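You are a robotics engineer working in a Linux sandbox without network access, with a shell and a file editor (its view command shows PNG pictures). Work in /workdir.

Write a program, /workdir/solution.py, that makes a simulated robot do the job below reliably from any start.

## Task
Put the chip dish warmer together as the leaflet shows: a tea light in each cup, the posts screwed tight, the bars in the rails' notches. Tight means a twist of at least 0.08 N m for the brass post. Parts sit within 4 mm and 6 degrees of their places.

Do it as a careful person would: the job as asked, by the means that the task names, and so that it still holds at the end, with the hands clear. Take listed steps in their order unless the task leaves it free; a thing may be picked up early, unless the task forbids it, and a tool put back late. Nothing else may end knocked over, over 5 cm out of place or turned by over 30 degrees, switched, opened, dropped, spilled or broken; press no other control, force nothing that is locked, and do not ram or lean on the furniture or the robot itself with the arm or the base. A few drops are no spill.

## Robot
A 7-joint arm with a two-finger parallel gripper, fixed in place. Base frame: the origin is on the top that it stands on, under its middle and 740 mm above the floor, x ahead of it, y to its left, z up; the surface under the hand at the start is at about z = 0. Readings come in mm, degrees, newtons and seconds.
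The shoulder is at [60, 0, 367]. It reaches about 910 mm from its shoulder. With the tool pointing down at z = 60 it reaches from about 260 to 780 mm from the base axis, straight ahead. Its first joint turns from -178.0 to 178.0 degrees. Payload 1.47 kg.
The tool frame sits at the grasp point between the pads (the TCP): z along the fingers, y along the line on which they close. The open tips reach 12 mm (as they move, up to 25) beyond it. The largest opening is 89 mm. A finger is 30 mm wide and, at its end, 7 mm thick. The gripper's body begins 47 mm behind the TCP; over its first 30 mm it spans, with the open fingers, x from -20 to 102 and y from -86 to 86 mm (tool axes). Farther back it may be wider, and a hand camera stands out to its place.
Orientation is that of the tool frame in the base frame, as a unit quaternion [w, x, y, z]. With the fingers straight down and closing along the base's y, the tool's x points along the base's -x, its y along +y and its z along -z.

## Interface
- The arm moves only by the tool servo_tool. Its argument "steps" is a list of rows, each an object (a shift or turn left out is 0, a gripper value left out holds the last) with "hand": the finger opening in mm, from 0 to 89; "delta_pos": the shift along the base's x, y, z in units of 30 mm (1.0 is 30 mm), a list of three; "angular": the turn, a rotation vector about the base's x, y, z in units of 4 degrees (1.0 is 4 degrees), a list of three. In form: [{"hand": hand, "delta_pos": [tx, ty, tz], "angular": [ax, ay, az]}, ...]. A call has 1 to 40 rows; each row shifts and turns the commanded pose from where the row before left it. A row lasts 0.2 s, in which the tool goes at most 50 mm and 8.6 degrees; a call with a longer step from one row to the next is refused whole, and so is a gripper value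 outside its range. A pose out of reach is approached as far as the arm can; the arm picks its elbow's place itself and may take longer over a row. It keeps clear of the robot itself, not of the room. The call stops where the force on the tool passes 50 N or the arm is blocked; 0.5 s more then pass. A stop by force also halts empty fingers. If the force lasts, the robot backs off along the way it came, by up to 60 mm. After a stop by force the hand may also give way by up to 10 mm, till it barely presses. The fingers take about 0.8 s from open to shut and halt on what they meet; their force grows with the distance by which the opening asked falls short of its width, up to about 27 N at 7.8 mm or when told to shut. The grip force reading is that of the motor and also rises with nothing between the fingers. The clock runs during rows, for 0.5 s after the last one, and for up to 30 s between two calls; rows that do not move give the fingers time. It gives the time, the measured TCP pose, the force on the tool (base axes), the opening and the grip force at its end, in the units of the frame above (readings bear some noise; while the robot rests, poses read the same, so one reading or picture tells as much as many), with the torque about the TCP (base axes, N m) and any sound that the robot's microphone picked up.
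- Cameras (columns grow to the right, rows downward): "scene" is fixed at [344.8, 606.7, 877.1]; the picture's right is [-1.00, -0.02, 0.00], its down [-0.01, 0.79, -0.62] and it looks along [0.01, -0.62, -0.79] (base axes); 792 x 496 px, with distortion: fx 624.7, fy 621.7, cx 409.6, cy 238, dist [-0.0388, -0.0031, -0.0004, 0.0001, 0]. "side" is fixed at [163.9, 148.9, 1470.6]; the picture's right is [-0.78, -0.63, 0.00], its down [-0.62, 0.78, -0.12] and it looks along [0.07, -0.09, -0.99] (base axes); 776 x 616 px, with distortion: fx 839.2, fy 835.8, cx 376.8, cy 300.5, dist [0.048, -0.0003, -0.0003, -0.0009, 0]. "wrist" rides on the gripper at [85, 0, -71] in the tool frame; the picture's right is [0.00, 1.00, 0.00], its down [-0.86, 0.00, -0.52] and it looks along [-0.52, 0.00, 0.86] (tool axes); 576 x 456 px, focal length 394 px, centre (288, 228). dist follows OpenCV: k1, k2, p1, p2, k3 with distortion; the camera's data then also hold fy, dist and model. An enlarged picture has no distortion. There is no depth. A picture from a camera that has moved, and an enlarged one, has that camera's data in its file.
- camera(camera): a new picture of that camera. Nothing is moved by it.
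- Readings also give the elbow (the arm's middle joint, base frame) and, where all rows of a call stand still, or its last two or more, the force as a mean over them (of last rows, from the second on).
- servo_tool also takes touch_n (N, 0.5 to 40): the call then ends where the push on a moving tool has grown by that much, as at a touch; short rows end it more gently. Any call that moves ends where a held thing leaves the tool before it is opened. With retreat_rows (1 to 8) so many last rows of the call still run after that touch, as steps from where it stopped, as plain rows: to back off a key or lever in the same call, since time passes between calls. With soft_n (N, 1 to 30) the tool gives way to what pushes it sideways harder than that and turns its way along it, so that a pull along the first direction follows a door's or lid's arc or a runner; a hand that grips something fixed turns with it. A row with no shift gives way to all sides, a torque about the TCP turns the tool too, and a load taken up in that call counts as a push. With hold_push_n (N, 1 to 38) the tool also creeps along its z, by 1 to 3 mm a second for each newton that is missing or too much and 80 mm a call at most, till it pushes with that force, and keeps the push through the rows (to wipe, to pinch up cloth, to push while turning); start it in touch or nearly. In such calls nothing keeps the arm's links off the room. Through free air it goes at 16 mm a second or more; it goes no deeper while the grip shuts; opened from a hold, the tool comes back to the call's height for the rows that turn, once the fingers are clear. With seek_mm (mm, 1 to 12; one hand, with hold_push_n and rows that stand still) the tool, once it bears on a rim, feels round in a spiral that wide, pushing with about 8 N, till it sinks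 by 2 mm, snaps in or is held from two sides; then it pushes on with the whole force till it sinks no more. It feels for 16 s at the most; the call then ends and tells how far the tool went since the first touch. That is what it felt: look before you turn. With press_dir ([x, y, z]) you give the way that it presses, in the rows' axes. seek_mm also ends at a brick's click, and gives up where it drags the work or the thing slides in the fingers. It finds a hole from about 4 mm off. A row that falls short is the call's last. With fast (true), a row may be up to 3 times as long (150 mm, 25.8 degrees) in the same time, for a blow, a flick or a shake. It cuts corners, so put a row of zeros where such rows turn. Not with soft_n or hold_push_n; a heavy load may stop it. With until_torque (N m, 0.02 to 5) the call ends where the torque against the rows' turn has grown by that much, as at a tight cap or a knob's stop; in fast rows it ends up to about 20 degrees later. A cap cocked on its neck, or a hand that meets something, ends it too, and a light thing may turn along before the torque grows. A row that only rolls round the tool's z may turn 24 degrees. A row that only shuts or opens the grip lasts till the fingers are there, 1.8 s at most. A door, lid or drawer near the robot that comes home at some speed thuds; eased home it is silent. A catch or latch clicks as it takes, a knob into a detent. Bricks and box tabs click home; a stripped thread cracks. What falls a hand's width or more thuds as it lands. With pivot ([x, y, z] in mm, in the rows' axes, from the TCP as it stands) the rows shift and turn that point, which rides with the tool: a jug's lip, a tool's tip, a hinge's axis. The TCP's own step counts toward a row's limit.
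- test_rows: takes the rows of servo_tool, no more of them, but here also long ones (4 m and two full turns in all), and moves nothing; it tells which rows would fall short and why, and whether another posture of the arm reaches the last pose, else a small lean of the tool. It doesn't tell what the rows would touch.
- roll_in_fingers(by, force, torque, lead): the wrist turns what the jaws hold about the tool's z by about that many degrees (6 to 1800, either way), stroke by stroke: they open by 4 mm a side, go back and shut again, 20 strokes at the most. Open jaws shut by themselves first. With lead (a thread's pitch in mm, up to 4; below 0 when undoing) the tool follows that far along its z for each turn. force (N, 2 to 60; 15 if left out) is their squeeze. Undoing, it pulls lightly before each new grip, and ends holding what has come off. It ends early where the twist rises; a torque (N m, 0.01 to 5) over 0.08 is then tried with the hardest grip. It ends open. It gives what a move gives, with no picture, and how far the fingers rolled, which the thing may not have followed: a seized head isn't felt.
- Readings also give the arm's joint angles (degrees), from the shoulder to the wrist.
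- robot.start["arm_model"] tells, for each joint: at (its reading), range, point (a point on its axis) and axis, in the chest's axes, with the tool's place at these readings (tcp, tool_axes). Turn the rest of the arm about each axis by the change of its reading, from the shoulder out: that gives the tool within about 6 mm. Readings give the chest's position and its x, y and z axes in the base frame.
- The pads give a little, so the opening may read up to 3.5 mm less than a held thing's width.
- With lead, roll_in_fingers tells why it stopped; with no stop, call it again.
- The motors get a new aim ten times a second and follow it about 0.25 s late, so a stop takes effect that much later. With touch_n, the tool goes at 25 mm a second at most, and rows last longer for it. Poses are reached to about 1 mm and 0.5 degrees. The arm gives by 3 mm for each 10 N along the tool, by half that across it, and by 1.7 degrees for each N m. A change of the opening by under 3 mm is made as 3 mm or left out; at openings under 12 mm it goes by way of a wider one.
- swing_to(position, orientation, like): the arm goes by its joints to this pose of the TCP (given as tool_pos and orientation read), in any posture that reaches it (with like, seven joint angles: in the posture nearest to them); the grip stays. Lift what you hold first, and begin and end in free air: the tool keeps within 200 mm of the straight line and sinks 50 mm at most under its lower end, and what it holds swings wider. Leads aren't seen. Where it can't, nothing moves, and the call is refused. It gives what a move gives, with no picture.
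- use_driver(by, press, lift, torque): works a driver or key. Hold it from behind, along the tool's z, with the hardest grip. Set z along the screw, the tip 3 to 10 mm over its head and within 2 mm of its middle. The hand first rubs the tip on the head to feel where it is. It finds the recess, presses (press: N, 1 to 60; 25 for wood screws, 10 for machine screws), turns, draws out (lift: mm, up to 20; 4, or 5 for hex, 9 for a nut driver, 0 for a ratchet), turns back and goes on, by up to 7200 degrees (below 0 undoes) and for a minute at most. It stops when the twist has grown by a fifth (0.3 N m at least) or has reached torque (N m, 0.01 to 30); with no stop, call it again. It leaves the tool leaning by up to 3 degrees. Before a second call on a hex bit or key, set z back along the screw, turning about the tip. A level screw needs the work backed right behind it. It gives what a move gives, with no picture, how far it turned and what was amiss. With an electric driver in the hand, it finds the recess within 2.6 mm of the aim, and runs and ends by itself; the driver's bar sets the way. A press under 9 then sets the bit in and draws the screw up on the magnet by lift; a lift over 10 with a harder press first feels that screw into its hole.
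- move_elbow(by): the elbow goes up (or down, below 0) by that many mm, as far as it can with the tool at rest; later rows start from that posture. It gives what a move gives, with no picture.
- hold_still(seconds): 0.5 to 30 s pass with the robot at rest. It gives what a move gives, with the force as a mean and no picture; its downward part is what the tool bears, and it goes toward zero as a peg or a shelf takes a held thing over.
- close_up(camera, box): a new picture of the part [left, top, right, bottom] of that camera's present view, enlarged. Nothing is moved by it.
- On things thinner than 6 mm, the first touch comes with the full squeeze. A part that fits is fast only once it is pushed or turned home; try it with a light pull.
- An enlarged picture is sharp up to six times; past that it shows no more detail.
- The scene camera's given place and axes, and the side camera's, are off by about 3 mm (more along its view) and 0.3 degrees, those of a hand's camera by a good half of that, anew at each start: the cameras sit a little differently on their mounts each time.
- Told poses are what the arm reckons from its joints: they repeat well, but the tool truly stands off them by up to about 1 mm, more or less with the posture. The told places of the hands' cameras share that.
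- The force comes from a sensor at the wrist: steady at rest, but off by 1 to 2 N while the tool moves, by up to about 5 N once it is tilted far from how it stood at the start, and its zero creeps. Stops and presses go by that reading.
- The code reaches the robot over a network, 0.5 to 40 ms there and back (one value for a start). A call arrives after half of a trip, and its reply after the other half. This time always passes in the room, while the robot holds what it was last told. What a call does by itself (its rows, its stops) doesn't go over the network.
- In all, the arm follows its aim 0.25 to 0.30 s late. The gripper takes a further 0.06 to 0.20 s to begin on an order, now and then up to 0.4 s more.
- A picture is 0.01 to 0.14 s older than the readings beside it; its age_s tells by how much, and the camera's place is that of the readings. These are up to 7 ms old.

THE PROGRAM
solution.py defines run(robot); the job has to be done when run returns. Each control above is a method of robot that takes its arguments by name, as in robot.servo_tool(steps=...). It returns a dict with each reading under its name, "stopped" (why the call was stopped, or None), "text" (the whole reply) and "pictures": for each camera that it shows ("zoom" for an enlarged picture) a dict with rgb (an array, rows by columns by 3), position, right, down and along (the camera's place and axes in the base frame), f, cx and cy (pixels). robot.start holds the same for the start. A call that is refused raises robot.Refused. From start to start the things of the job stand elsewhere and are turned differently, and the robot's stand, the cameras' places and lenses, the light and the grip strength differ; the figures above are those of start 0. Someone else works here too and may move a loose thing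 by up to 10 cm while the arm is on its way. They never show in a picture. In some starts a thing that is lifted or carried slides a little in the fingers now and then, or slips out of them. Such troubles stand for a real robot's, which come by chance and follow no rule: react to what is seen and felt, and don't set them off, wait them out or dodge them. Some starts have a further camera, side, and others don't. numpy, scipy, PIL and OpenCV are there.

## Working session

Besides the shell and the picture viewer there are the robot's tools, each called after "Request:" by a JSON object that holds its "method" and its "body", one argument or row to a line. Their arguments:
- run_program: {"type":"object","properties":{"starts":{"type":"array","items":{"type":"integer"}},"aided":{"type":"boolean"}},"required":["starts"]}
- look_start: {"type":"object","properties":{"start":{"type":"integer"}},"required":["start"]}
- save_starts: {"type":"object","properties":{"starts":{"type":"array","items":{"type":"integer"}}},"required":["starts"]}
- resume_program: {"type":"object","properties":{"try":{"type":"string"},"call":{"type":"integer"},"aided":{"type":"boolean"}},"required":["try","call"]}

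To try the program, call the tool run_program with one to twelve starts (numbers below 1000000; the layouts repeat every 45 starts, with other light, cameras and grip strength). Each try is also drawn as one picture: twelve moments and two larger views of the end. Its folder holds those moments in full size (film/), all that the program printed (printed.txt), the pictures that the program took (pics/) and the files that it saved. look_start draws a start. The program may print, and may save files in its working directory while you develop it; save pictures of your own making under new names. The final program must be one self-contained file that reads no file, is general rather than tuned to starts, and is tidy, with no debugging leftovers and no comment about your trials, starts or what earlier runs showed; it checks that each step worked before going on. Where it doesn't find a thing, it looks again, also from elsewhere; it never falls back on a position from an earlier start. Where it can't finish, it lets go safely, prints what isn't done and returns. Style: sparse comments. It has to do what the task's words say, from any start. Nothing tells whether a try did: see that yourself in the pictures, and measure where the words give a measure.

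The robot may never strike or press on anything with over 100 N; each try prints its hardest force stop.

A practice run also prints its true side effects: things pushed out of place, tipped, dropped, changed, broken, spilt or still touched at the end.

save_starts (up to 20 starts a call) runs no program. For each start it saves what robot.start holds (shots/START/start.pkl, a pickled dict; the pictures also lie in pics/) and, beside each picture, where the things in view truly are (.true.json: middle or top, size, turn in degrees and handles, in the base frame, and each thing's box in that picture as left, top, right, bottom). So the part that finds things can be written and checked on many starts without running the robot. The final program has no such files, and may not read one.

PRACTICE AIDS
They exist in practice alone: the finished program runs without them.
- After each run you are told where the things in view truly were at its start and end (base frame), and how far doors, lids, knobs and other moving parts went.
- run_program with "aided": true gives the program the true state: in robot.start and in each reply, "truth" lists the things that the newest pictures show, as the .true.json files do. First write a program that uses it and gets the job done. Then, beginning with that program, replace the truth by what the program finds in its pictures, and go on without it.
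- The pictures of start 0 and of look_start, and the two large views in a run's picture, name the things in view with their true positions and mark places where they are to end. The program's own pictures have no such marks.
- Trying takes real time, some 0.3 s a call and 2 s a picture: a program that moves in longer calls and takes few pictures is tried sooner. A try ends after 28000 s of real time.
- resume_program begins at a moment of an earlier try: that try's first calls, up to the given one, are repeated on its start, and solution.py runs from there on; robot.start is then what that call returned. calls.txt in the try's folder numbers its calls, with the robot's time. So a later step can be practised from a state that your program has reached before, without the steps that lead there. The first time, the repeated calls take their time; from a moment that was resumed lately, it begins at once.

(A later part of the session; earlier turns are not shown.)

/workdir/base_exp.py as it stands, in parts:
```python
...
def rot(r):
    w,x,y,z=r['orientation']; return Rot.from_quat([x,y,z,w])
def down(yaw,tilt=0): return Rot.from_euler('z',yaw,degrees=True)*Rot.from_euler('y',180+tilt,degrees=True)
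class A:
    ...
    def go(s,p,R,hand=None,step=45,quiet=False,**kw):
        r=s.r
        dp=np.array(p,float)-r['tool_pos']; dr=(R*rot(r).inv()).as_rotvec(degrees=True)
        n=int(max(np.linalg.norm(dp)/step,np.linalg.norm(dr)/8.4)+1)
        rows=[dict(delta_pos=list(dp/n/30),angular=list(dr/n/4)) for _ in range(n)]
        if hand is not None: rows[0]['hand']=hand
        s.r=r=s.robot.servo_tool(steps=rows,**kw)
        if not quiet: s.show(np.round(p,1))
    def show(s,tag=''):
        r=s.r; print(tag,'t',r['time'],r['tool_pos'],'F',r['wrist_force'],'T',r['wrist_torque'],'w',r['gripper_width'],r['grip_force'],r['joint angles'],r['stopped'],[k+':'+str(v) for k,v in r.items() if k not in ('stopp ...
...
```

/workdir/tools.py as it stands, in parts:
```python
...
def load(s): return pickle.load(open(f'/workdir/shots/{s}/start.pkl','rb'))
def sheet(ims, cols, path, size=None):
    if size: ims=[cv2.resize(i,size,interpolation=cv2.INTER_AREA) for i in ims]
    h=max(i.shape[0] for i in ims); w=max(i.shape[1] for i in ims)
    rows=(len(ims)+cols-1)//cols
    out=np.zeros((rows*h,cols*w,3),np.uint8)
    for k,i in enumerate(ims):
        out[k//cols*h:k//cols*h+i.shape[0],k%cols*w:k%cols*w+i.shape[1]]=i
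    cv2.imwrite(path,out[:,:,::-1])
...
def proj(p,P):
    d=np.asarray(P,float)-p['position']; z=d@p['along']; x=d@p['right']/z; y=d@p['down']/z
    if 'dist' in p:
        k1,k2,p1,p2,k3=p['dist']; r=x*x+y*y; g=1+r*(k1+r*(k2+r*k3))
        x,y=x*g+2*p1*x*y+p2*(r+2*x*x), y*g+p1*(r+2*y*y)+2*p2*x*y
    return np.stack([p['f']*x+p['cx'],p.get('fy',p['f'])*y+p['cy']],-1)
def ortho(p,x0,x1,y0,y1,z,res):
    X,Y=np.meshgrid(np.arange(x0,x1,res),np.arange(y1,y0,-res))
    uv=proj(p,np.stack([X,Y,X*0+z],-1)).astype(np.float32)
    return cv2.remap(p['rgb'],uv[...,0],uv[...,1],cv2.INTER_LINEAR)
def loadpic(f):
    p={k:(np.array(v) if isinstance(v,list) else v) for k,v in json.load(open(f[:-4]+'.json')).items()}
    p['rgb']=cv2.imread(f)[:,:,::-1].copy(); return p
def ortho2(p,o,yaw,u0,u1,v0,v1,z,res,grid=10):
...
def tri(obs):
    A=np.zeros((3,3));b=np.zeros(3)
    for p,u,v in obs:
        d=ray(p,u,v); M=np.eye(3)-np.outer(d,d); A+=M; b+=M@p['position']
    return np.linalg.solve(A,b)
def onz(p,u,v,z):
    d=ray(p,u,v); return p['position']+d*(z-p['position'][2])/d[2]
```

View /workdir/v/a.png

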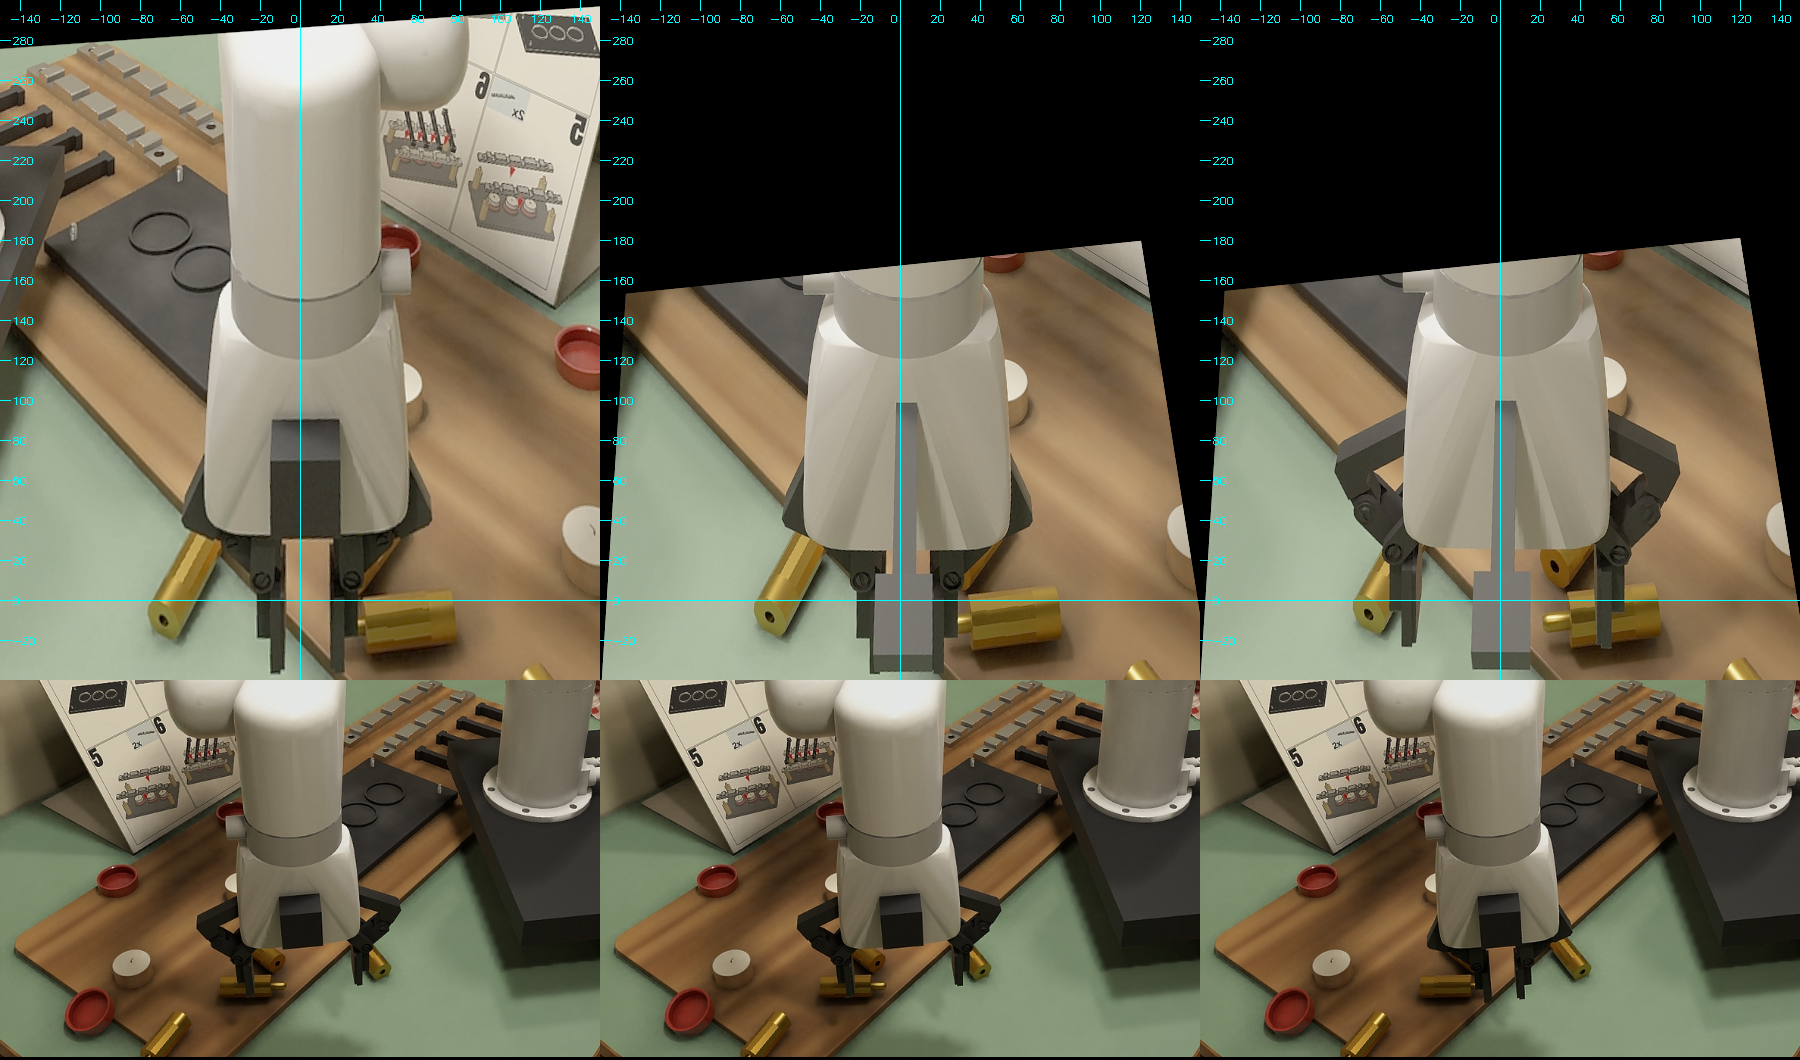

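```bash
cd /workdir; mkdir -p src; cat > src/a_geom.py <<'E'
"""Assembles the chip dish warmer: cups, tea lights, posts, rails, bars."""
import math

import cv2
import numpy as np
from scipy.spatial.transform import Rotation

X, Y, Z = np.eye(3)
TABLE_TOP, BOARD_TOP, PLATE_TOP = 0.0, 10.0, 24.0
SHOULDER = np.array([60.0, 0.0, 0.0])


# ---------------------------------------------------------------- geometry

def unit(v):
    return v / np.maximum(np.linalg.norm(v, axis=-1, keepdims=True), 1e-9)


def wrap(degrees, period=360.0):
    return (degrees + period / 2) % period - period / 2


def turn(axis, degrees):
    return Rotation.from_rotvec(np.radians(degrees) * np.asarray(axis, float)).as_matrix()


def turn_between(a, b):
    """The least rotation that takes direction a to direction b."""
    return turn(unit(np.cross(a, b)), angle_between(a, b))


def angle_between(a, b):
    return math.degrees(math.atan2(np.linalg.norm(np.cross(a, b)), np.dot(a, b)))


def heading(v):
    return math.degrees(math.atan2(v[1], v[0]))


class Pose:
    def __init__(self, p=(0, 0, 0), R=np.eye(3)):
        self.p, self.R = np.array(p, float), np.array(R, float)

    def __mul__(self, other):
        return Pose(self(other.p), self.R @ other.R)

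    def __call__(self, points):
        return np.asarray(points, float) @ self.R.T + self.p

    def local(self, points):
        return (np.asarray(points, float) - self.p) @ self.R

    def inv(self):
        return Pose(-self.p @ self.R, self.R.T)

    def shifted(self, by):
        return Pose(self.p + by, self.R)

    def gap(self, other):
        """Distance in mm and in degrees."""
        twist = Rotation.from_matrix(self.R @ other.R.T).magnitude()
        return np.linalg.norm(self.p - other.p), math.degrees(twist)


def flat(x, y, z, yaw=0.0):
    return Pose((x, y, z), turn(Z, yaw))
E
cat > t1.py <<'E'
exec(open('src/a_geom.py').read())
from tools import *
import sys
def logs(rgb):
    l=np.log(cv2.GaussianBlur(rgb.astype(np.float32),(0,0),.8)+6)
    return np.dstack([l.mean(2),l[...,0]-l[...,1],l[...,1]-l[...,2]])
out={};ims=[]
for s in range(50):
    p=load(s)['pictures']['scene']
    im=ortho(p,-200,800,-600,600,24,2.5)
    F=logs(im); wood=np.clip((F[...,1]+F[...,2]-.55)/.3,0,1)*(F[...,1]>.2); dark=np.clip((np.log(110)-F[...,0])/.3,0,1)*np.clip((.6-F[...,1]-F[...,2])/.3,0,1)*(F[...,1]>-.05)*(im.sum(2)>0)
    best=(-9,)
    U,V=np.meshgrid(np.arange(-64,65)*2.5,np.arange(64,-65,-1)*2.5)
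    for yaw in range(0,180,2):
        c,sn=np.cos(np.radians(yaw)),np.sin(np.radians(yaw)); u=c*U+sn*V; v=-sn*U+c*V
        d=np.maximum(abs(u)-125,abs(v)-75); i=(d<0).astype(np.float32); o=((d>2)&(d<16)).astype(np.float32)
        sc=cv2.filter2D(dark.astype(np.float32),-1,i/i.sum())*cv2.filter2D(wood.astype(np.float32),-1,o/o.sum())
        k=np.unravel_index(sc.argmax(),sc.shape)
        if sc[k]>best[0]: best=(float(sc[k]),-200+k[1]*2.5,600-k[0]*2.5,yaw)
    sc,x,y,yaw=best
    if np.dot(turn(Z,yaw)[:2,1],np.array([60-x,-y]))<0: yaw-=180
    out[s]=(x,y,yaw)
    P=flat(x,y,24,yaw)
    def med(pts,pic=p):
        uv=proj(pic,pts).round().astype(int); return np.median(logs(pic['rgb'])[uv[:,1],uv[:,0]],0)
    g=np.mgrid[-100:100:10,-50:50:10,0:1].reshape(3,-1).T
    pl=med(P(g)); w=med(P(g*[.5,1,1]+[250,0,-14])); gr=med(P(g*[.3,.3,1]+[200,220,-24]))
    print(s,round(sc,2),x,y,yaw,'plate',pl.round(2),'wood',(w-pl).round(2),'green',(gr-pl).round(2)) if s<50 else 0
pickle.dump(out,open('plates.pkl','wb'))
E
python3 t1.py
```

```text
0 0.61 260.0 -95.0 46 plate [4.   0.07 0.07] wood [0.61 0.26 0.36] green [ 0.97 -0.15  0.12]
1 0.7 230.0 -125.0 44 plate [4.02 0.07 0.12] wood [0.41 0.29 0.44] green [ 0.9  -0.2   0.16]
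2 0.63 262.5 -97.5 44 plate [4.15 0.1  0.13] wood [0.54 0.23 0.32] green [ 0.85 -0.15  0.11]
3 0.5 262.5 -102.5 46 plate [4.02 0.03 0.08] wood [0.52 0.26 0.37] green [ 0.99 -0.16  0.13]
4 0.71 255.0 -95.0 46 plate [4.19 0.07 0.12] wood [0.36 0.27 0.38] green [ 0.39 -0.17  0.2 ]
5 0.81 265.0 -82.5 44 plate [4.08 0.11 0.15] wood [0.74 0.24 0.34] green [ 0.91 -0.19  0.12]
6 0.6 265.0 -92.5 46 plate [4.02 0.1  0.13] wood [0.71 0.18 0.22] green [ 0.75 -0.18  0.13]
7 0.83 265.0 -85.0 46 plate [4.03 0.13 0.17] wood [0.54 0.25 0.37] green [ 0.93 -0.2   0.12]
8 0.6 252.5 230.0 92 plate [3.97 0.07 0.1 ] wood [0.55 0.24 0.35] green [ 0.92 -0.18  0.12]
9 0.65 257.5 -97.5 46 plate [4.06 0.07 0.09] wood [0.62 0.25 0.37] green [ 1.   -0.16  0.12]
10 0.75 267.5 -90.0 46 plate [4.29 0.1  0.12] wood [0.26 0.27 0.37] green [ 0.38 -0.16  0.19]
11 0.79 262.5 -90.0 46 plate [3.97 0.08 0.13] wood [0.68 0.25 0.37] green [ 0.93 -0.19  0.14]
12 0.79 265.0 -92.5 46 plate [4.06 0.1  0.11] wood [0.45 0.28 0.42] green [ 0.74 -0.11  0.16]
13 0.35 255.0 -87.5 44 plate [4.24 0.01 0.07] wood [0.47 0.25 0.36] green [ 0.8  -0.16  0.14]
14 0.69 265.0 -90.0 46 plate [4.24 0.07 0.09] wood [0.29 0.26 0.36] green [ 0.37 -0.17  0.19]
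15 0.81 267.5 -95.0 46 plate [3.63 0.1  0.15] wood [0.58 0.29 0.44] green [ 0.92 -0.08  0.14]
16 0.68 227.5 -122.5 46 plate [3.88 0.08 0.13] wood [0.53 0.27 0.38] green [ 1.02 -0.18  0.14]
17 0.6 262.5 -95.0 46 plate [4.13 0.04 0.1 ] wood [0.49 0.26 0.38] green [ 0.94 -0.16  0.13]
18 0.78 265.0 -82.5 46 plate [4.11 0.09 0.13] wood [0.59 0.26 0.44] green [ 0.66 -0.18  0.18]
19 0.73 257.5 -97.5 44 plate [4.24 0.09 0.13] wood [0.44 0.24 0.33] green [ 0.74 -0.17  0.13]
20 0.49 245.0 235.0 90 plate [4.15 0.04 0.07] wood [0.51 0.26 0.38] green [ 0.8  -0.17  0.15]
21 0.68 265.0 -92.5 46 plate [4.21 0.07 0.11] wood [0.35 0.27 0.41] green [ 0.63 -0.17  0.18]
22 0.69 265.0 -97.5 46 plate [3.95 0.1  0.14] wood [0.65 0.23 0.32] green [ 0.98 -0.2   0.12]
23 0.51 252.5 125.0 92 plate [4.2  0.06 0.1 ] wood [0.42 0.24 0.35] green [ 0.67 -0.17  0.13]
24 0.68 262.5 -82.5 46 plate [3.87 0.06 0.11] wood [0.46 0.29 0.42] green [ 0.91 -0.19  0.15]
25 0.8 327.5 -252.5 0 plate [3.98 0.08 0.15] wood [0.68 0.25 0.35] green [ 1.   -0.18  0.12]
26 0.8 265.0 -97.5 46 plate [3.91 0.1  0.13] wood [0.62 0.26 0.36] green [ 1.   -0.16  0.12]
27 0.8 265.0 -82.5 46 plate [3.83 0.15 0.18] wood [0.35 0.26 0.4 ] green [ 1.08 -0.19  0.11]
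28 0.53 262.5 -92.5 46 plate [4.15 0.06 0.09] wood [0.23 0.29 0.42] green [ 0.38 -0.14  0.19]
29 0.76 265.0 -92.5 46 plate [4.11 0.1  0.14] wood [0.46 0.25 0.34] green [ 0.83 -0.15  0.13]
30 0.76 260.0 -92.5 46 plate [4.05 0.08 0.11] wood [0.72 0.25 0.35] green [ 0.99 -0.16  0.13]
31 0.73 260.0 -95.0 44 plate [4.21 0.08 0.1 ] wood [0.51 0.25 0.4 ] green [ 0.78 -0.18  0.15]
32 0.75 232.5 -120.0 46 plate [3.97 0.14 0.13] wood [0.55 0.24 0.37] green [ 0.82 -0.2   0.15]
33 0.59 265.0 -100.0 44 plate [4.16 0.06 0.1 ] wood [0.56 0.26 0.34] green [ 0.8  -0.17  0.14]
34 0.63 262.5 -92.5 46 plate [4.19 0.07 0.13] wood [0.17 0.29 0.43] green [ 0.31 -0.14  0.18]
35 0.58 255.0 -92.5 44 plate [4.04 0.09 0.1 ] wood [0.65 0.23 0.31] green [ 0.87 -0.17  0.12]
36 0.3 265.0 -80.0 44 plate [4.16 0.01 0.06] wood [0.49 0.25 0.36] green [ 0.87 -0.15  0.12]
37 0.74 222.5 -135.0 46 plate [3.97 0.06 0.11] wood [0.6  0.26 0.38] green [ 0.89 -0.12  0.15]
38 0.51 222.5 -117.5 46 plate [4.16 0.03 0.08] wood [0.32 0.29 0.44] green [0.67 0.05 0.13]
39 0.57 262.5 -80.0 44 plate [4.23 0.03 0.08] wood [0.53 0.25 0.37] green [ 0.77 -0.18  0.15]
40 0.68 267.5 -92.5 46 plate [3.85 0.07 0.12] wood [0.6  0.26 0.37] green [ 0.97 -0.2   0.12]
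41 0.66 255.0 -100.0 46 plate [4.25 0.07 0.11] wood [0.42 0.28 0.38] green [ 0.78 -0.19  0.14]
42 0.63 265.0 -100.0 46 plate [4.22 0.05 0.09] wood [0.3  0.26 0.38] green [ 0.34 -0.17  0.19]
43 0.7 262.5 -85.0 46 plate [3.94 0.06 0.11] wood [0.44 0.28 0.41] green [ 0.94 -0.19  0.16]
44 0.72 260.0 -87.5 46 plate [4.18 0.07 0.15] wood [0.46 0.26 0.36] green [ 0.74 -0.18  0.14]
45 0.73 260.0 -100.0 46 plate [4.18 0.11 0.14] wood [0.53 0.24 0.32] green [ 0.84 -0.16  0.12]
46 0.69 232.5 -122.5 46 plate [4.06 0.09 0.13] wood [0.8  0.24 0.37] green [ 1.   -0.19  0.14]
47 0.75 260.0 -90.0 44 plate [4.02 0.09 0.11] wood [0.61 0.26 0.39] green [ 1.   -0.17  0.13]
48 0.81 262.5 -92.5 46 plate [3.98 0.1  0.14] wood [0.37 0.28 0.42] green [ 0.94 -0.2   0.15]
49 0.83 262.5 -90.0 44 plate [3.89 0.12 0.16] wood [0.35 0.29 0.43] green [ 1.13 -0.19  0.12]
```

```bash
cd /workdir; python3 -c "
from tools import *
ims=[ortho2(loadpic('runs/009_start21/pics/'+f),(261.6,-92),45,-200,200,-130,130,24,.5,20) for f in ('000_scene.png','080_scene.png')]
# leaflet + stand + board views in plate frame
p=load(0)['pictures']
ims+=[ortho2(load(13)['pictures']['side'],(261.6,-92),45,-600,600,-480,300,z,1.5,50) for z in (0,)]
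ims+=[ortho2(load(9)['pictures']['scene'],(0,0),0,-300,300,-170,220,100,.75,20)]
sheet(ims,2,'v/a.png')"
```

```text
(no output)
```

View /workdir/v/a.png

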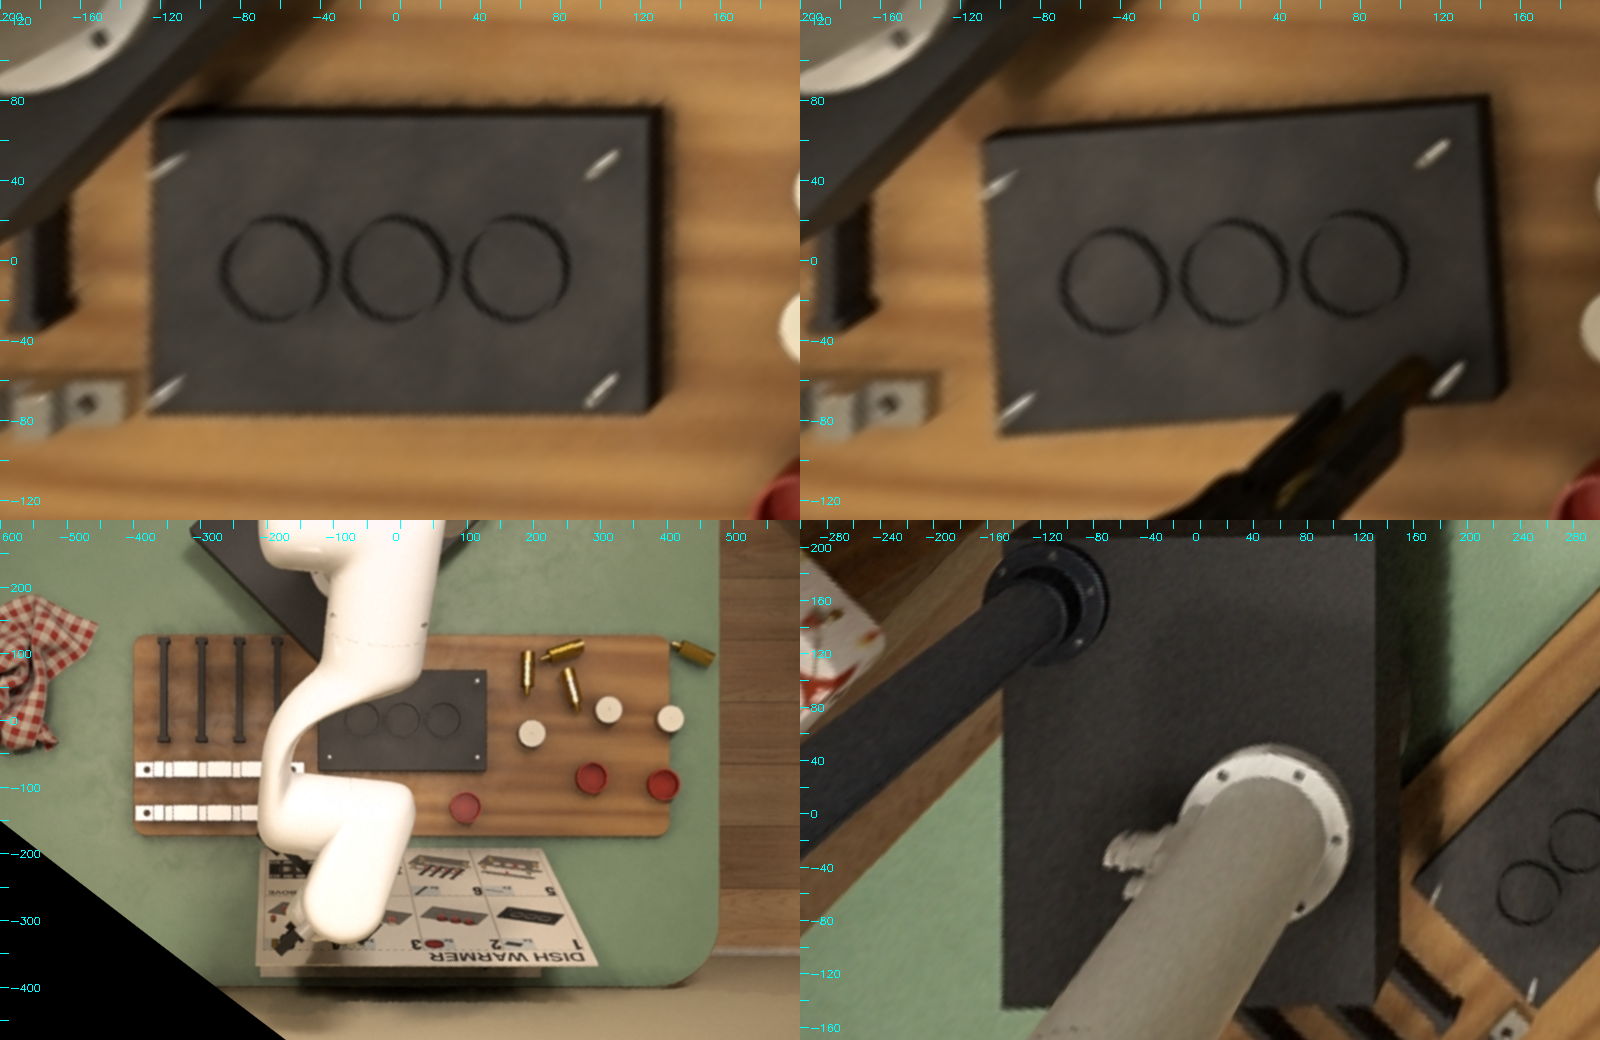

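```bash
cd /workdir; python3 -c "
from tools import *
def g(im): return (255*(im/255.)**.5).astype(np.uint8)
ims=[g(cv2.resize(loadpic(f)['rgb'][:228,:288],None,fx=2.5,fy=2.5,interpolation=cv2.INTER_CUBIC)) for f in ('runs/007_start0/pics/006_wrist.png','runs/007_start0/pics/019_wrist.png')]
p=load(32)['pictures']['scene']; print(proj(p,[130,-145,100]))
ims.append(g(cv2.resize(p['rgb'][110:338,380:668],None,fx=2.5,fy=2.5,interpolation=cv2.INTER_CUBIC)))
p=load(37)['pictures']['scene']; print(proj(p,[130,-145,100]))
ims.append(g(cv2.resize(p['rgb'][140:368,220:508],None,fx=2.5,fy=2.5,interpolation=cv2.INTER_CUBIC)))
sheet(ims,2,'v/a.png')"
```

```text
[462.58118368 167.87084571]
[422.41144428 240.6402919 ]
```

View /workdir/v/a.png

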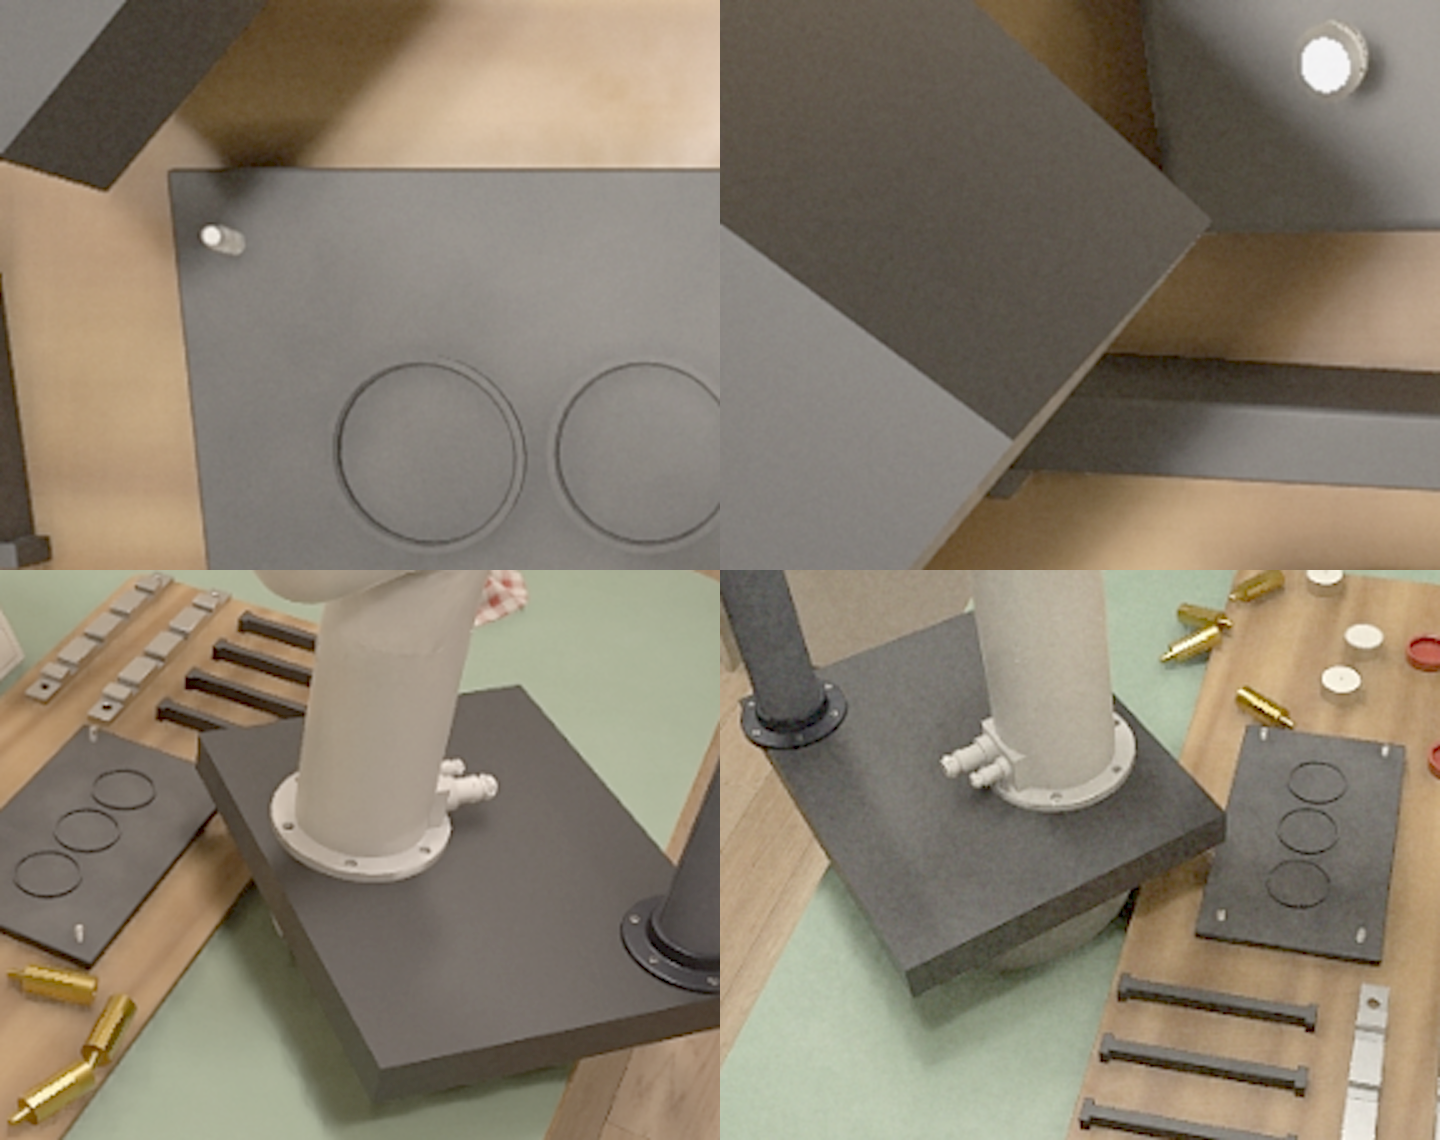

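```bash
cd /workdir; python3 -c "
from tools import *
a=loadpic('runs/007_start0/pics/006_wrist.png');b=loadpic('runs/007_start0/pics/019_wrist.png');c=load(32)['pictures']['scene'];d=load(37)['pictures']['scene']
f=lambda x:(x+.5)/2.5-.5
print('bottom',tri([(a,f(108),f(190)),(b,f(1212-720),f(220))]))
print('top',tri([(a,f(1),f(156)),(b,f(1012-720),f(440))]))
print('scene top',tri([(c,380+f(200),110+f(735-570)),(d,220+f(1226-720),140+f(815-570))]))
print('stud top',tri([(a,f(211),f(236)),(b,f(1325-720),f(64))]))
print('corner2',tri([(c,380+f(520),110+f(686-570)),(d,220+f(909-720),140+f(966-570))]))
print(onz(c,380+f(380),110+f(1068-570),117))
"
```

```text
bottom [ 138.67838739 -128.00724235   68.80018855]
top [ 133.48889473 -129.12401007   93.63928503]
scene top [ 138.94635756 -132.3204833    91.80969907]
stud top [ 147.22293103 -126.74704345   40.28997554]
corner2 [-129.7224845  -129.49750271   92.20910339]
[152.36041389 227.78070978 117.        ]
```

```bash
cd /workdir
cat base_exp.py - > solution.py <<'E'
import re
def run(robot):
    a=A(robot)
    def pol(r,az,z): return np.array([60+r*np.cos(np.radians(az)),r*np.sin(np.radians(az)),z])
    def quat(R): x,y,z,w=R.as_quat(); return [w,x,y,z]
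    a.go(pol(330,0,300),rot(a.r),30)
    t0=time.time()
    a.r=robot.swing_to(position=list(pol(330,0,300)),orientation=quat(down(180)),like=[0,-30,0,150,0,60,0]); a.show('swing'); print(time.time()-t0)
    def test(way):
        p=np.array(a.r['tool_pos']); yaw=cur; rows=[]
        for q,y in way:
            rows.append(dict(delta_pos=list((q-p)/30),angular=[0,0,(y-yaw)/4])); p=q; yaw=y
        return robot.test_rows(steps=rows)['text']
    for az in (0,30,-50,-75):
        cur=az+180
        a.go(pol(300,az,200),down(cur)); 
        for z in (36,76):
            for dy in (0,60,-60,90,-90,135,-135):
                rs=list(range(250,119,-10))
                way=[(pol(300,az,z),cur+dy)]+[(pol(r,az,z),cur+dy) for r in rs]
                t0=time.time(); t=test(way); m=re.search(r'row (\d+)',t)
                print(az,z,dy,'r ok to',([999,300]+rs)[int(m.group(1))-1] if m else 120,round(time.time()-t0,1),t[:200] if dy==0 else t[t.find('(row'):][:60].replace('\n',' '))
    cur=-75+180
    for r in (230,200,180,160): a.go(pol(r,-75,60),down(cur))
E
```

```text
(no output)
```

Request:
{"method": "run_program", "body": {
  "starts": [25]
}}

```text
start 25: the program ran to its end; ended at 25 s after 66 calls; force stops 0; side effects: none; picture: runs/011_start25/film.png
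truly, at the start (base frame, mm): candle cup middle [661.0, -383.0, 17.0], turned 115.0 degrees; tea light middle [678.0, -232.0, 20.0], turned 154.0 degrees; candle cup middle [499.0, -273.0, 17.0], turned -4.0 degrees; tea light middle [597.0, -240.0, 20.0], turned -104.0 degrees; candle cup middle [241.0, -386.0, 17.0], turned -155.0 degrees; tea light middle [673.0, -317.0, 20.0], turned 1.0 degrees; notched rail middle [60.0, -387.0, 18.0], turned -177.0 degrees; notched rail middle [50.0, -323.0, 18.0], turned 180.0 degrees; grid bar middle [135.0, -205.0, 18.0], turned 180.0 degrees; grid bar middle [79.0, -205.0, 18.0], turned 180.0 degrees; grid bar middle [23.0, -205.0, 18.0], turned 180.0 degrees; grid bar middle [-33.0, -205.0, 18.0], turned 180.0 degrees; brass post middle [750.0, -135.0, 14.0], turned -52.0 degrees; brass post middle [485.0, -184.0, 21.0], turned 91.0 degrees; brass post middle [614.0, -91.0, 11.0], turned 51.0 degrees; brass post middle [509.0, -127.0, 21.0], turned -144.0 degrees
truly, at the end (base frame, mm): candle cup middle [661.0, -383.0, 17.0], turned 115.0 degrees; tea light middle [678.0, -232.0, 20.0], turned 154.0 degrees; candle cup middle [499.0, -273.0, 17.0], turned -4.0 degrees; tea light middle [597.0, -240.0, 20.0], turned -104.0 degrees; candle cup middle [241.0, -386.0, 17.0], turned -155.0 degrees; tea light middle [673.0, -317.0, 20.0], turned 1.0 degrees; notched rail middle [60.0, -387.0, 18.0], turned -177.0 degrees; notched rail middle [50.0, -323.0, 18.0], turned 180.0 degrees; grid bar middle [135.0, -205.0, 18.0], turned 180.0 degrees; grid bar middle [79.0, -205.0, 18.0], turned 180.0 degrees; grid bar middle [23.0, -205.0, 18.0], turned 180.0 degrees; grid bar middle [-33.0, -205.0, 18.0], turned 180.0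 degrees; brass post middle [750.0, -135.0, 14.0], turned -52.0 degrees; brass post middle [485.0, -184.0, 21.0], turned 91.0 degrees; brass post middle [614.0, -91.0, 11.0], turned 51.0 degrees; brass post middle [509.0, -127.0, 21.0], turned -144.0 degrees
all short: row 11, 12, 13, 14, 15 (row 11: the arm would meet the robot's body; short by 8.0 mm and 0.0 degrees; no clear posture reaches the last pose from here)
-75 36 60 r ok to 200 0.9 (row 8: the arm would meet the robot's body; short by 13.0 m
-75 36 -60 r ok to 200 0.9 (row 8: the arm would meet the robot's body; short by 4.0 mm
-75 36 90 r ok to 200 0.9 (row 8: the arm would meet the robot's body; short by 13.0 m
-75 36 -90 r ok to 210 1.0 (row 7: the arm would meet the robot's body; short by 4.0 mm
-75 36 135 r ok to 190 1.0 (row 9: the arm would meet the robot's body; short by 6.0 mm
-75 36 -135 r ok to 200 1.1 (row 8: the arm would meet the robot's body; short by 5.0 mm
-75 76 0 r ok to 160 0.6 would fall short: row 12, 13, 14, 15 (row 12: joint 4 at its end (1 is at the shoulder); short by 8.0 mm and 0.0 degrees; no clear posture reaches the last pose from here)
-75 76 60 r ok to 180 0.7 (row 10: the arm would meet the robot's body; short by 9.0 m
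-75 76 -60 r ok to 180 0.7 (row 10: the arm would meet the robot's body; short by 8.0 m
-75 76 90 r ok to 180 0.9 (row 10: the arm would meet the robot's body; short by 9.0 m
-75 76 -90 r ok to 180 0.9 (row 10: the arm would meet the robot's body; short by 8.0 m
-75 76 135 r ok to 170 1.0 (row 11: the arm would meet the robot's body; short by 5.0 m
-75 76 -135 r ok to 180 0.9 (row 10: the arm would meet the robot's body; short by 8.0 m
[ 119.5 -222.2   60. ] t 18.3 [120.2, -222.9, 60.0] F [0.4, 0.0, 0.7] T [-0.02, 0.04, 0.0] w 30.1 0.0 [-70.1, 7.6, 4.7, 173.4, 30.6, -1.3, -21.2] None []
[ 111.8 -193.2   60. ] t 19.2 [111.4, -192.6, 60.1] F [0.1, -0.3, 0.0] T [0.04, 0.01, 0.0] w 30.1 0.1 [-90.3, 5.7, 25.3, 179.3, 29.1, -5.2, -19.3] None []
[ 106.6 -173.9   60. ] t 21.9 [111.6, -192.9, 60.1] F [-0.1, 0.0, -0.2] T [0.0, -0.02, 0.0] w 30.1 0.0 [-90.3, 5.7, 25.3, 179.2, 29.0, -5.1, -19.3] stopped in row 1: the arm was blocked (arm near the robot's body); the commanded pose is now the measured one ['stops so far:1', "stopped in row 1:the arm was blocked (arm near the robot's body); the commanded pose is now the measured one"]
[ 101.4 -154.5   60. ] t 24.7 [111.5, -192.8, 60.0] F [0.0, -0.3, -0.2] T [0.05, 0.0, 0.0] w 30.1 0.1 [-90.7, 5.8, 25.6, 179.2, 29.1, -5.1, -19.4] stopped in row 1: the arm was blocked (arm near the robot's body); the commanded pose is now the measured one ['stops so far:2', "stopped in row 1:the arm was blocked (arm near the robot's body); the commanded pose is now the measured one"]
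```

```bash
cd /workdir; head -3 runs/011_start25/printed.txt | cut -c1-200; grep 'r ok' runs/011_start25/printed.txt | awk '{k=$1" "$2; a[k]=a[k]" "$3":"$7} END{for(k in a) print k,a[k]}' | sort -n; grep -v 'r ok' runs/011_start25/printed.txt | sed -n 4,8p | cut -c1-170
```

```text
[390.   0. 300.] t 2.2 [390.7, -0.5, 300.6] F [0.0, 0.2, 0.1] T [-0.04, -0.01, 0.0] w 30.1 0.0 [-39.5, -31.8, 35.8, 145.3, 20.2, 63.1, 162.5] None []
swing t 7.0 [389.8, 0.0, 300.5] F [0.2, 0.2, -0.1] T [-0.02, 0.01, 0.0] w 30.1 0.1 [-3.2, -25.9, 3.0, 146.2, 1.5, 59.8, -1.2] None []
3.0161991119384766
-75 36  0:170 60:200 -60:200 90:200 -90:210 135:190 -135:200
-75 76  0:160 60:180 -60:180 90:180 -90:180 135:170 -135:180
-50 36  0:190 60:170 -60:210 90:200 -90:200 135:200 -135:200
-50 76  0:180 60:160 -60:180 90:180 -90:180 135:180 -135:180
0 36  0:140 60:140 -60:140 90:150 -90:150 135:160 -135:160
0 76  0:160 60:160 -60:160 90:160 -90:160 135:160 -135:180
30 36  0:140 60:170 -60:140 90:160 -90:160 135:200 -135:170
30 76  0:160 60:160 -60:160 90:160 -90:160 135:130 -135:180
[360.   0. 200.] t 8.2 [359.4, -0.1, 199.4] F [0.0, 0.0, -0.3] T [0.0, -0.01, 0.01] w 30.1 0.0 [-3.0, -20.8, 3.2, 160.8, 1.8, 40.2, -1.4] None []
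[319.8 150.  200. ] t 10.8 [321.8, 150.0, 199.8] F [0.1, 0.2, 0.2] T [-0.02, 0.0, 0.01] w 30.1 0.1 [16.5, -21.3, 14.5, 160.9, 8.1, 39.7, -6.6] None []
[ 252.8 -229.8  200. ] t 14.6 [252.3, -229.8, 200.1] F [0.2, 0.3, -0.2] T [-0.04, 0.02, 0.0] w 30.1 0.0 [-37.5, -21.4, -13.5, 160.8, -7.9, 40.4, 6.0] None []
[ 137.6 -289.8  200. ] t 16.2 [137.1, -289.5, 200.1] F [-0.3, 0.5, 0.4] T [-0.07, -0.04, -0.01] w 30.1 0.0 [-53.6, -22.7, -23.5, 160.8, -13.3, 40.9, 10.0] None []
[ 119.5 -222.2   60. ] t 18.3 [120.2, -222.9, 60.0] F [0.4, 0.0, 0.7] T [-0.02, 0.04, 0.0] w 30.1 0.0 [-70.1, 7.6, 4.7, 173.4, 30.6, -1.3, -21.2] None []
```

```bash
cd /workdir; cat base_exp.py - > solution.py <<'E'
import re
def run(robot):
    a=A(robot)
    def pol(r,az,z): return np.array([60+r*np.cos(np.radians(az)),r*np.sin(np.radians(az)),z])
    def quat(R): x,y,z,w=R.as_quat(); return [w,x,y,z]
    a.go(pol(330,0,300),rot(a.r),30,quiet=True)
    def sh(tag):
        r=a.r; print(tag,'t',r['time'],'r %.0f'%np.hypot(r['tool_pos'][0]-60,r['tool_pos'][1]),np.round(r['joint angles']).astype(int).tolist(),np.round(r['elbow']).astype(int).tolist(),(r['stopped'] or '')[15:70],[v[:90] for k,v in r.items() if k.startswith('out of')])
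    for like in ([80,50,-75,160,70,50,0],[-80,50,75,160,-70,50,0]):
        a.go(pol(300,0,200),down(180),quiet=True)
        a.r=robot.swing_to(position=list(pol(300,0,200)),orientation=quat(down(180)),like=like); sh('swing')
        for az,z in ((0,76),(0,40),(-52,76),(-75,50),(40,76),(-105,60)):
            a.go(pol(280,az*.5,160),down(180+az*.5),quiet=True)
            a.go(pol(280,az,160),down(180+az),quiet=True); sh('az %d'%az)
            for r in (230,200,180,160,145):
                if az in(-52,) and r<200 or az in (-75,40,-105) and r<180: break
                a.go(pol(r,az,z),down(180+az),quiet=True); sh('  %d %d'%(z,r))
                if a.r['stopped']: break
                if r in (200,180) and z==76:
                    print('    turn',[robot.test_rows(steps=[dict(angular=[0,0,s*5])]*8)['text'][:130] for s in (1,-1)])
            a.go(pol(280,az,160),down(180+az),quiet=True)
        a.go(pol(280,-50,200),down(130),quiet=True)
E
```

```text
(no output)
```

Request:
{"method": "run_program", "body": {
  "starts": [25]
}}

```text
start 25: the program ran to its end; ended at 122 s after 105 calls; force stops 0; side effects: none; picture: runs/012_start25/film.png
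truly, at the start (base frame, mm): candle cup middle [661.0, -383.0, 17.0], turned 115.0 degrees; tea light middle [678.0, -232.0, 20.0], turned 154.0 degrees; candle cup middle [499.0, -273.0, 17.0], turned -4.0 degrees; tea light middle [597.0, -240.0, 20.0], turned -104.0 degrees; candle cup middle [241.0, -386.0, 17.0], turned -155.0 degrees; tea light middle [673.0, -317.0, 20.0], turned 1.0 degrees; notched rail middle [60.0, -387.0, 18.0], turned -177.0 degrees; notched rail middle [50.0, -323.0, 18.0], turned 180.0 degrees; grid bar middle [135.0, -205.0, 18.0], turned 180.0 degrees; grid bar middle [79.0, -205.0, 18.0], turned 180.0 degrees; grid bar middle [23.0, -205.0, 18.0], turned 180.0 degrees; grid bar middle [-33.0, -205.0, 18.0], turned 180.0 degrees; brass post middle [750.0, -135.0, 14.0], turned -52.0 degrees; brass post middle [485.0, -184.0, 21.0], turned 91.0 degrees; brass post middle [614.0, -91.0, 11.0], turned 51.0 degrees; brass post middle [509.0, -127.0, 21.0], turned -144.0 degrees
truly, at the end (base frame, mm): candle cup middle [661.0, -383.0, 17.0], turned 115.0 degrees; tea light middle [678.0, -232.0, 20.0], turned 154.0 degrees; candle cup middle [499.0, -273.0, 17.0], turned -4.0 degrees; tea light middle [597.0, -240.0, 20.0], turned -104.0 degrees; candle cup middle [241.0, -386.0, 17.0], turned -155.0 degrees; tea light middle [673.0, -317.0, 20.0], turned 1.0 degrees; notched rail middle [60.0, -387.0, 18.0], turned -177.0 degrees; notched rail middle [50.0, -323.0, 18.0], turned 180.0 degrees; grid bar middle [116.0, -154.0, 18.0], turned -179.0 degrees; grid bar middle [78.0, -204.0, 18.0], turned -180.0 degrees; grid bar middle [23.0, -205.0, 18.0], turned 180.0 degrees; grid bar middle [-33.0, -205.0, 18.0], turned 180.0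 degrees; brass post middle [750.0, -135.0, 14.0], turned -53.0 degrees; brass post middle [485.0, -184.0, 21.0], turned 91.0 degrees; brass post middle [614.0, -91.0, 11.0], turned 51.0 degrees; brass post middle [509.0, -127.0, 21.0], turned -144.0 degrees
 25.0 mm and 0.0 degrees)"]
    turn ['every row is in reach', "would fall short: row 7, 8 (row 7: the arm would meet the robot's body; short by 0.0 mm and 19.0 degrees; another posture of the a"]
  76 160 t 74.0 r 231 [-100, 28, 78, 168, -80, 28, 54] [84, -156, 620]  ["row 1 (row 1: the arm would meet the robot's body; short by 35.0 mm and 0.0 degrees)"]
  76 145 t 74.7 r 231 [-100, 28, 78, 168, -80, 28, 54] [84, -156, 620]  ["row 1 (row 1: the arm would meet the robot's body; short by 43.0 mm and 0.0 degrees)"]
az 0 t 77.5 r 280 [-117, 43, 107, 162, -58, 50, 41] [20, -190, 592]  []
  40 230 t 78.7 r 229 [-84, 36, 58, 163, -96, 30, 66] [124, -188, 588]  []
  40 200 t 79.4 r 200 [-88, 33, 57, 168, -103, 28, 70] [111, -180, 598]  []
  40 180 t 80.2 r 180 [-90, 31, 57, 170, -107, 27, 72] [105, -176, 603]  []
  40 160 t 81.6 r 160 [-64, 19, 35, 170, -118, 12, 87] [147, -110, 630]  []
  40 145 t 82.4 r 144 [-67, 19, 35, 172, -123, 13, 91] [142, -112, 630]  []
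az -52 t 88.2 r 281 [13, 30, -81, 141, -134, -44, 129] [223, -15, 616]  []
  76 230 t 89.4 r 229 [-6, 25, -61, 156, -116, -24, 106] [203, -62, 621]  []
  76 200 t 90.2 r 200 [-6, 19, -62, 162, -116, -19, 102] [174, -60, 636]  []
    turn ['every row is in reach', 'would fall short: row 5, 6, 7, 8 (row 5: joint 7 at its end (1 is at the shoulder); short by 1.0 mm and 8.0 degrees; another postu']
az -75 t 94.2 r 280 [-8, 31, -82, 142, -133, -44, 128] [208, -75, 614]  []
  50 230 t 95.6 r 231 [-42, 26, -48, 158, -102, -20, 91] [153, -137, 614]  []
  50 200 t 96.5 r 200 [-45, 19, -48, 170, -79, -14, 62] [123, -119, 633]  []
  50 180 t 97.3 r 181 [-34, 22, -58, 176, -68, -20, 51] [146, -112, 629]  []
az 40 t 103.5 r 280 [70, -20, -35, 166, -21, 33, 15] [68, -67, 657]  []
  76 230 t 105.1 r 229 [81, 0, -39, 176, 7, 4, -5] [99, 38, 660]  []
  76 200 t 106.2 r 201 [64, -2, -36, 180, -34, 2, 22] [101, 14, 661]  []
    turn ['every row is in reach', 'every row is in reach']
  76 180 t 107.0 r 180 [63, -5, -45, 181, -57, 4, 35] [98, -6, 662]  []
    turn ['every row is in reach', 'would fall short: row 8 (row 8: joint 4, 7 at its end (1 is at the shoulder); short by 2.0 mm and 16.0 degrees; another posture of']
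az -105 t 113.5 r 279 [-38, -52, -76, 162, -64, 58, 45] [-146, 99, 558]  []
  60 230 t 114.7 r 230 [-25, -46, -108, 166, -94, 43, 60] [-162, 50, 559]  []
  60 200 t 115.5 r 201 [-32, -43, -106, 171, -97, 41, 60] [-145, 68, 571]  []
  60 180 t 116.5 r 179 [-34, -34, -107, 174, -99, 33, 62] [-115, 57, 601]  []
```

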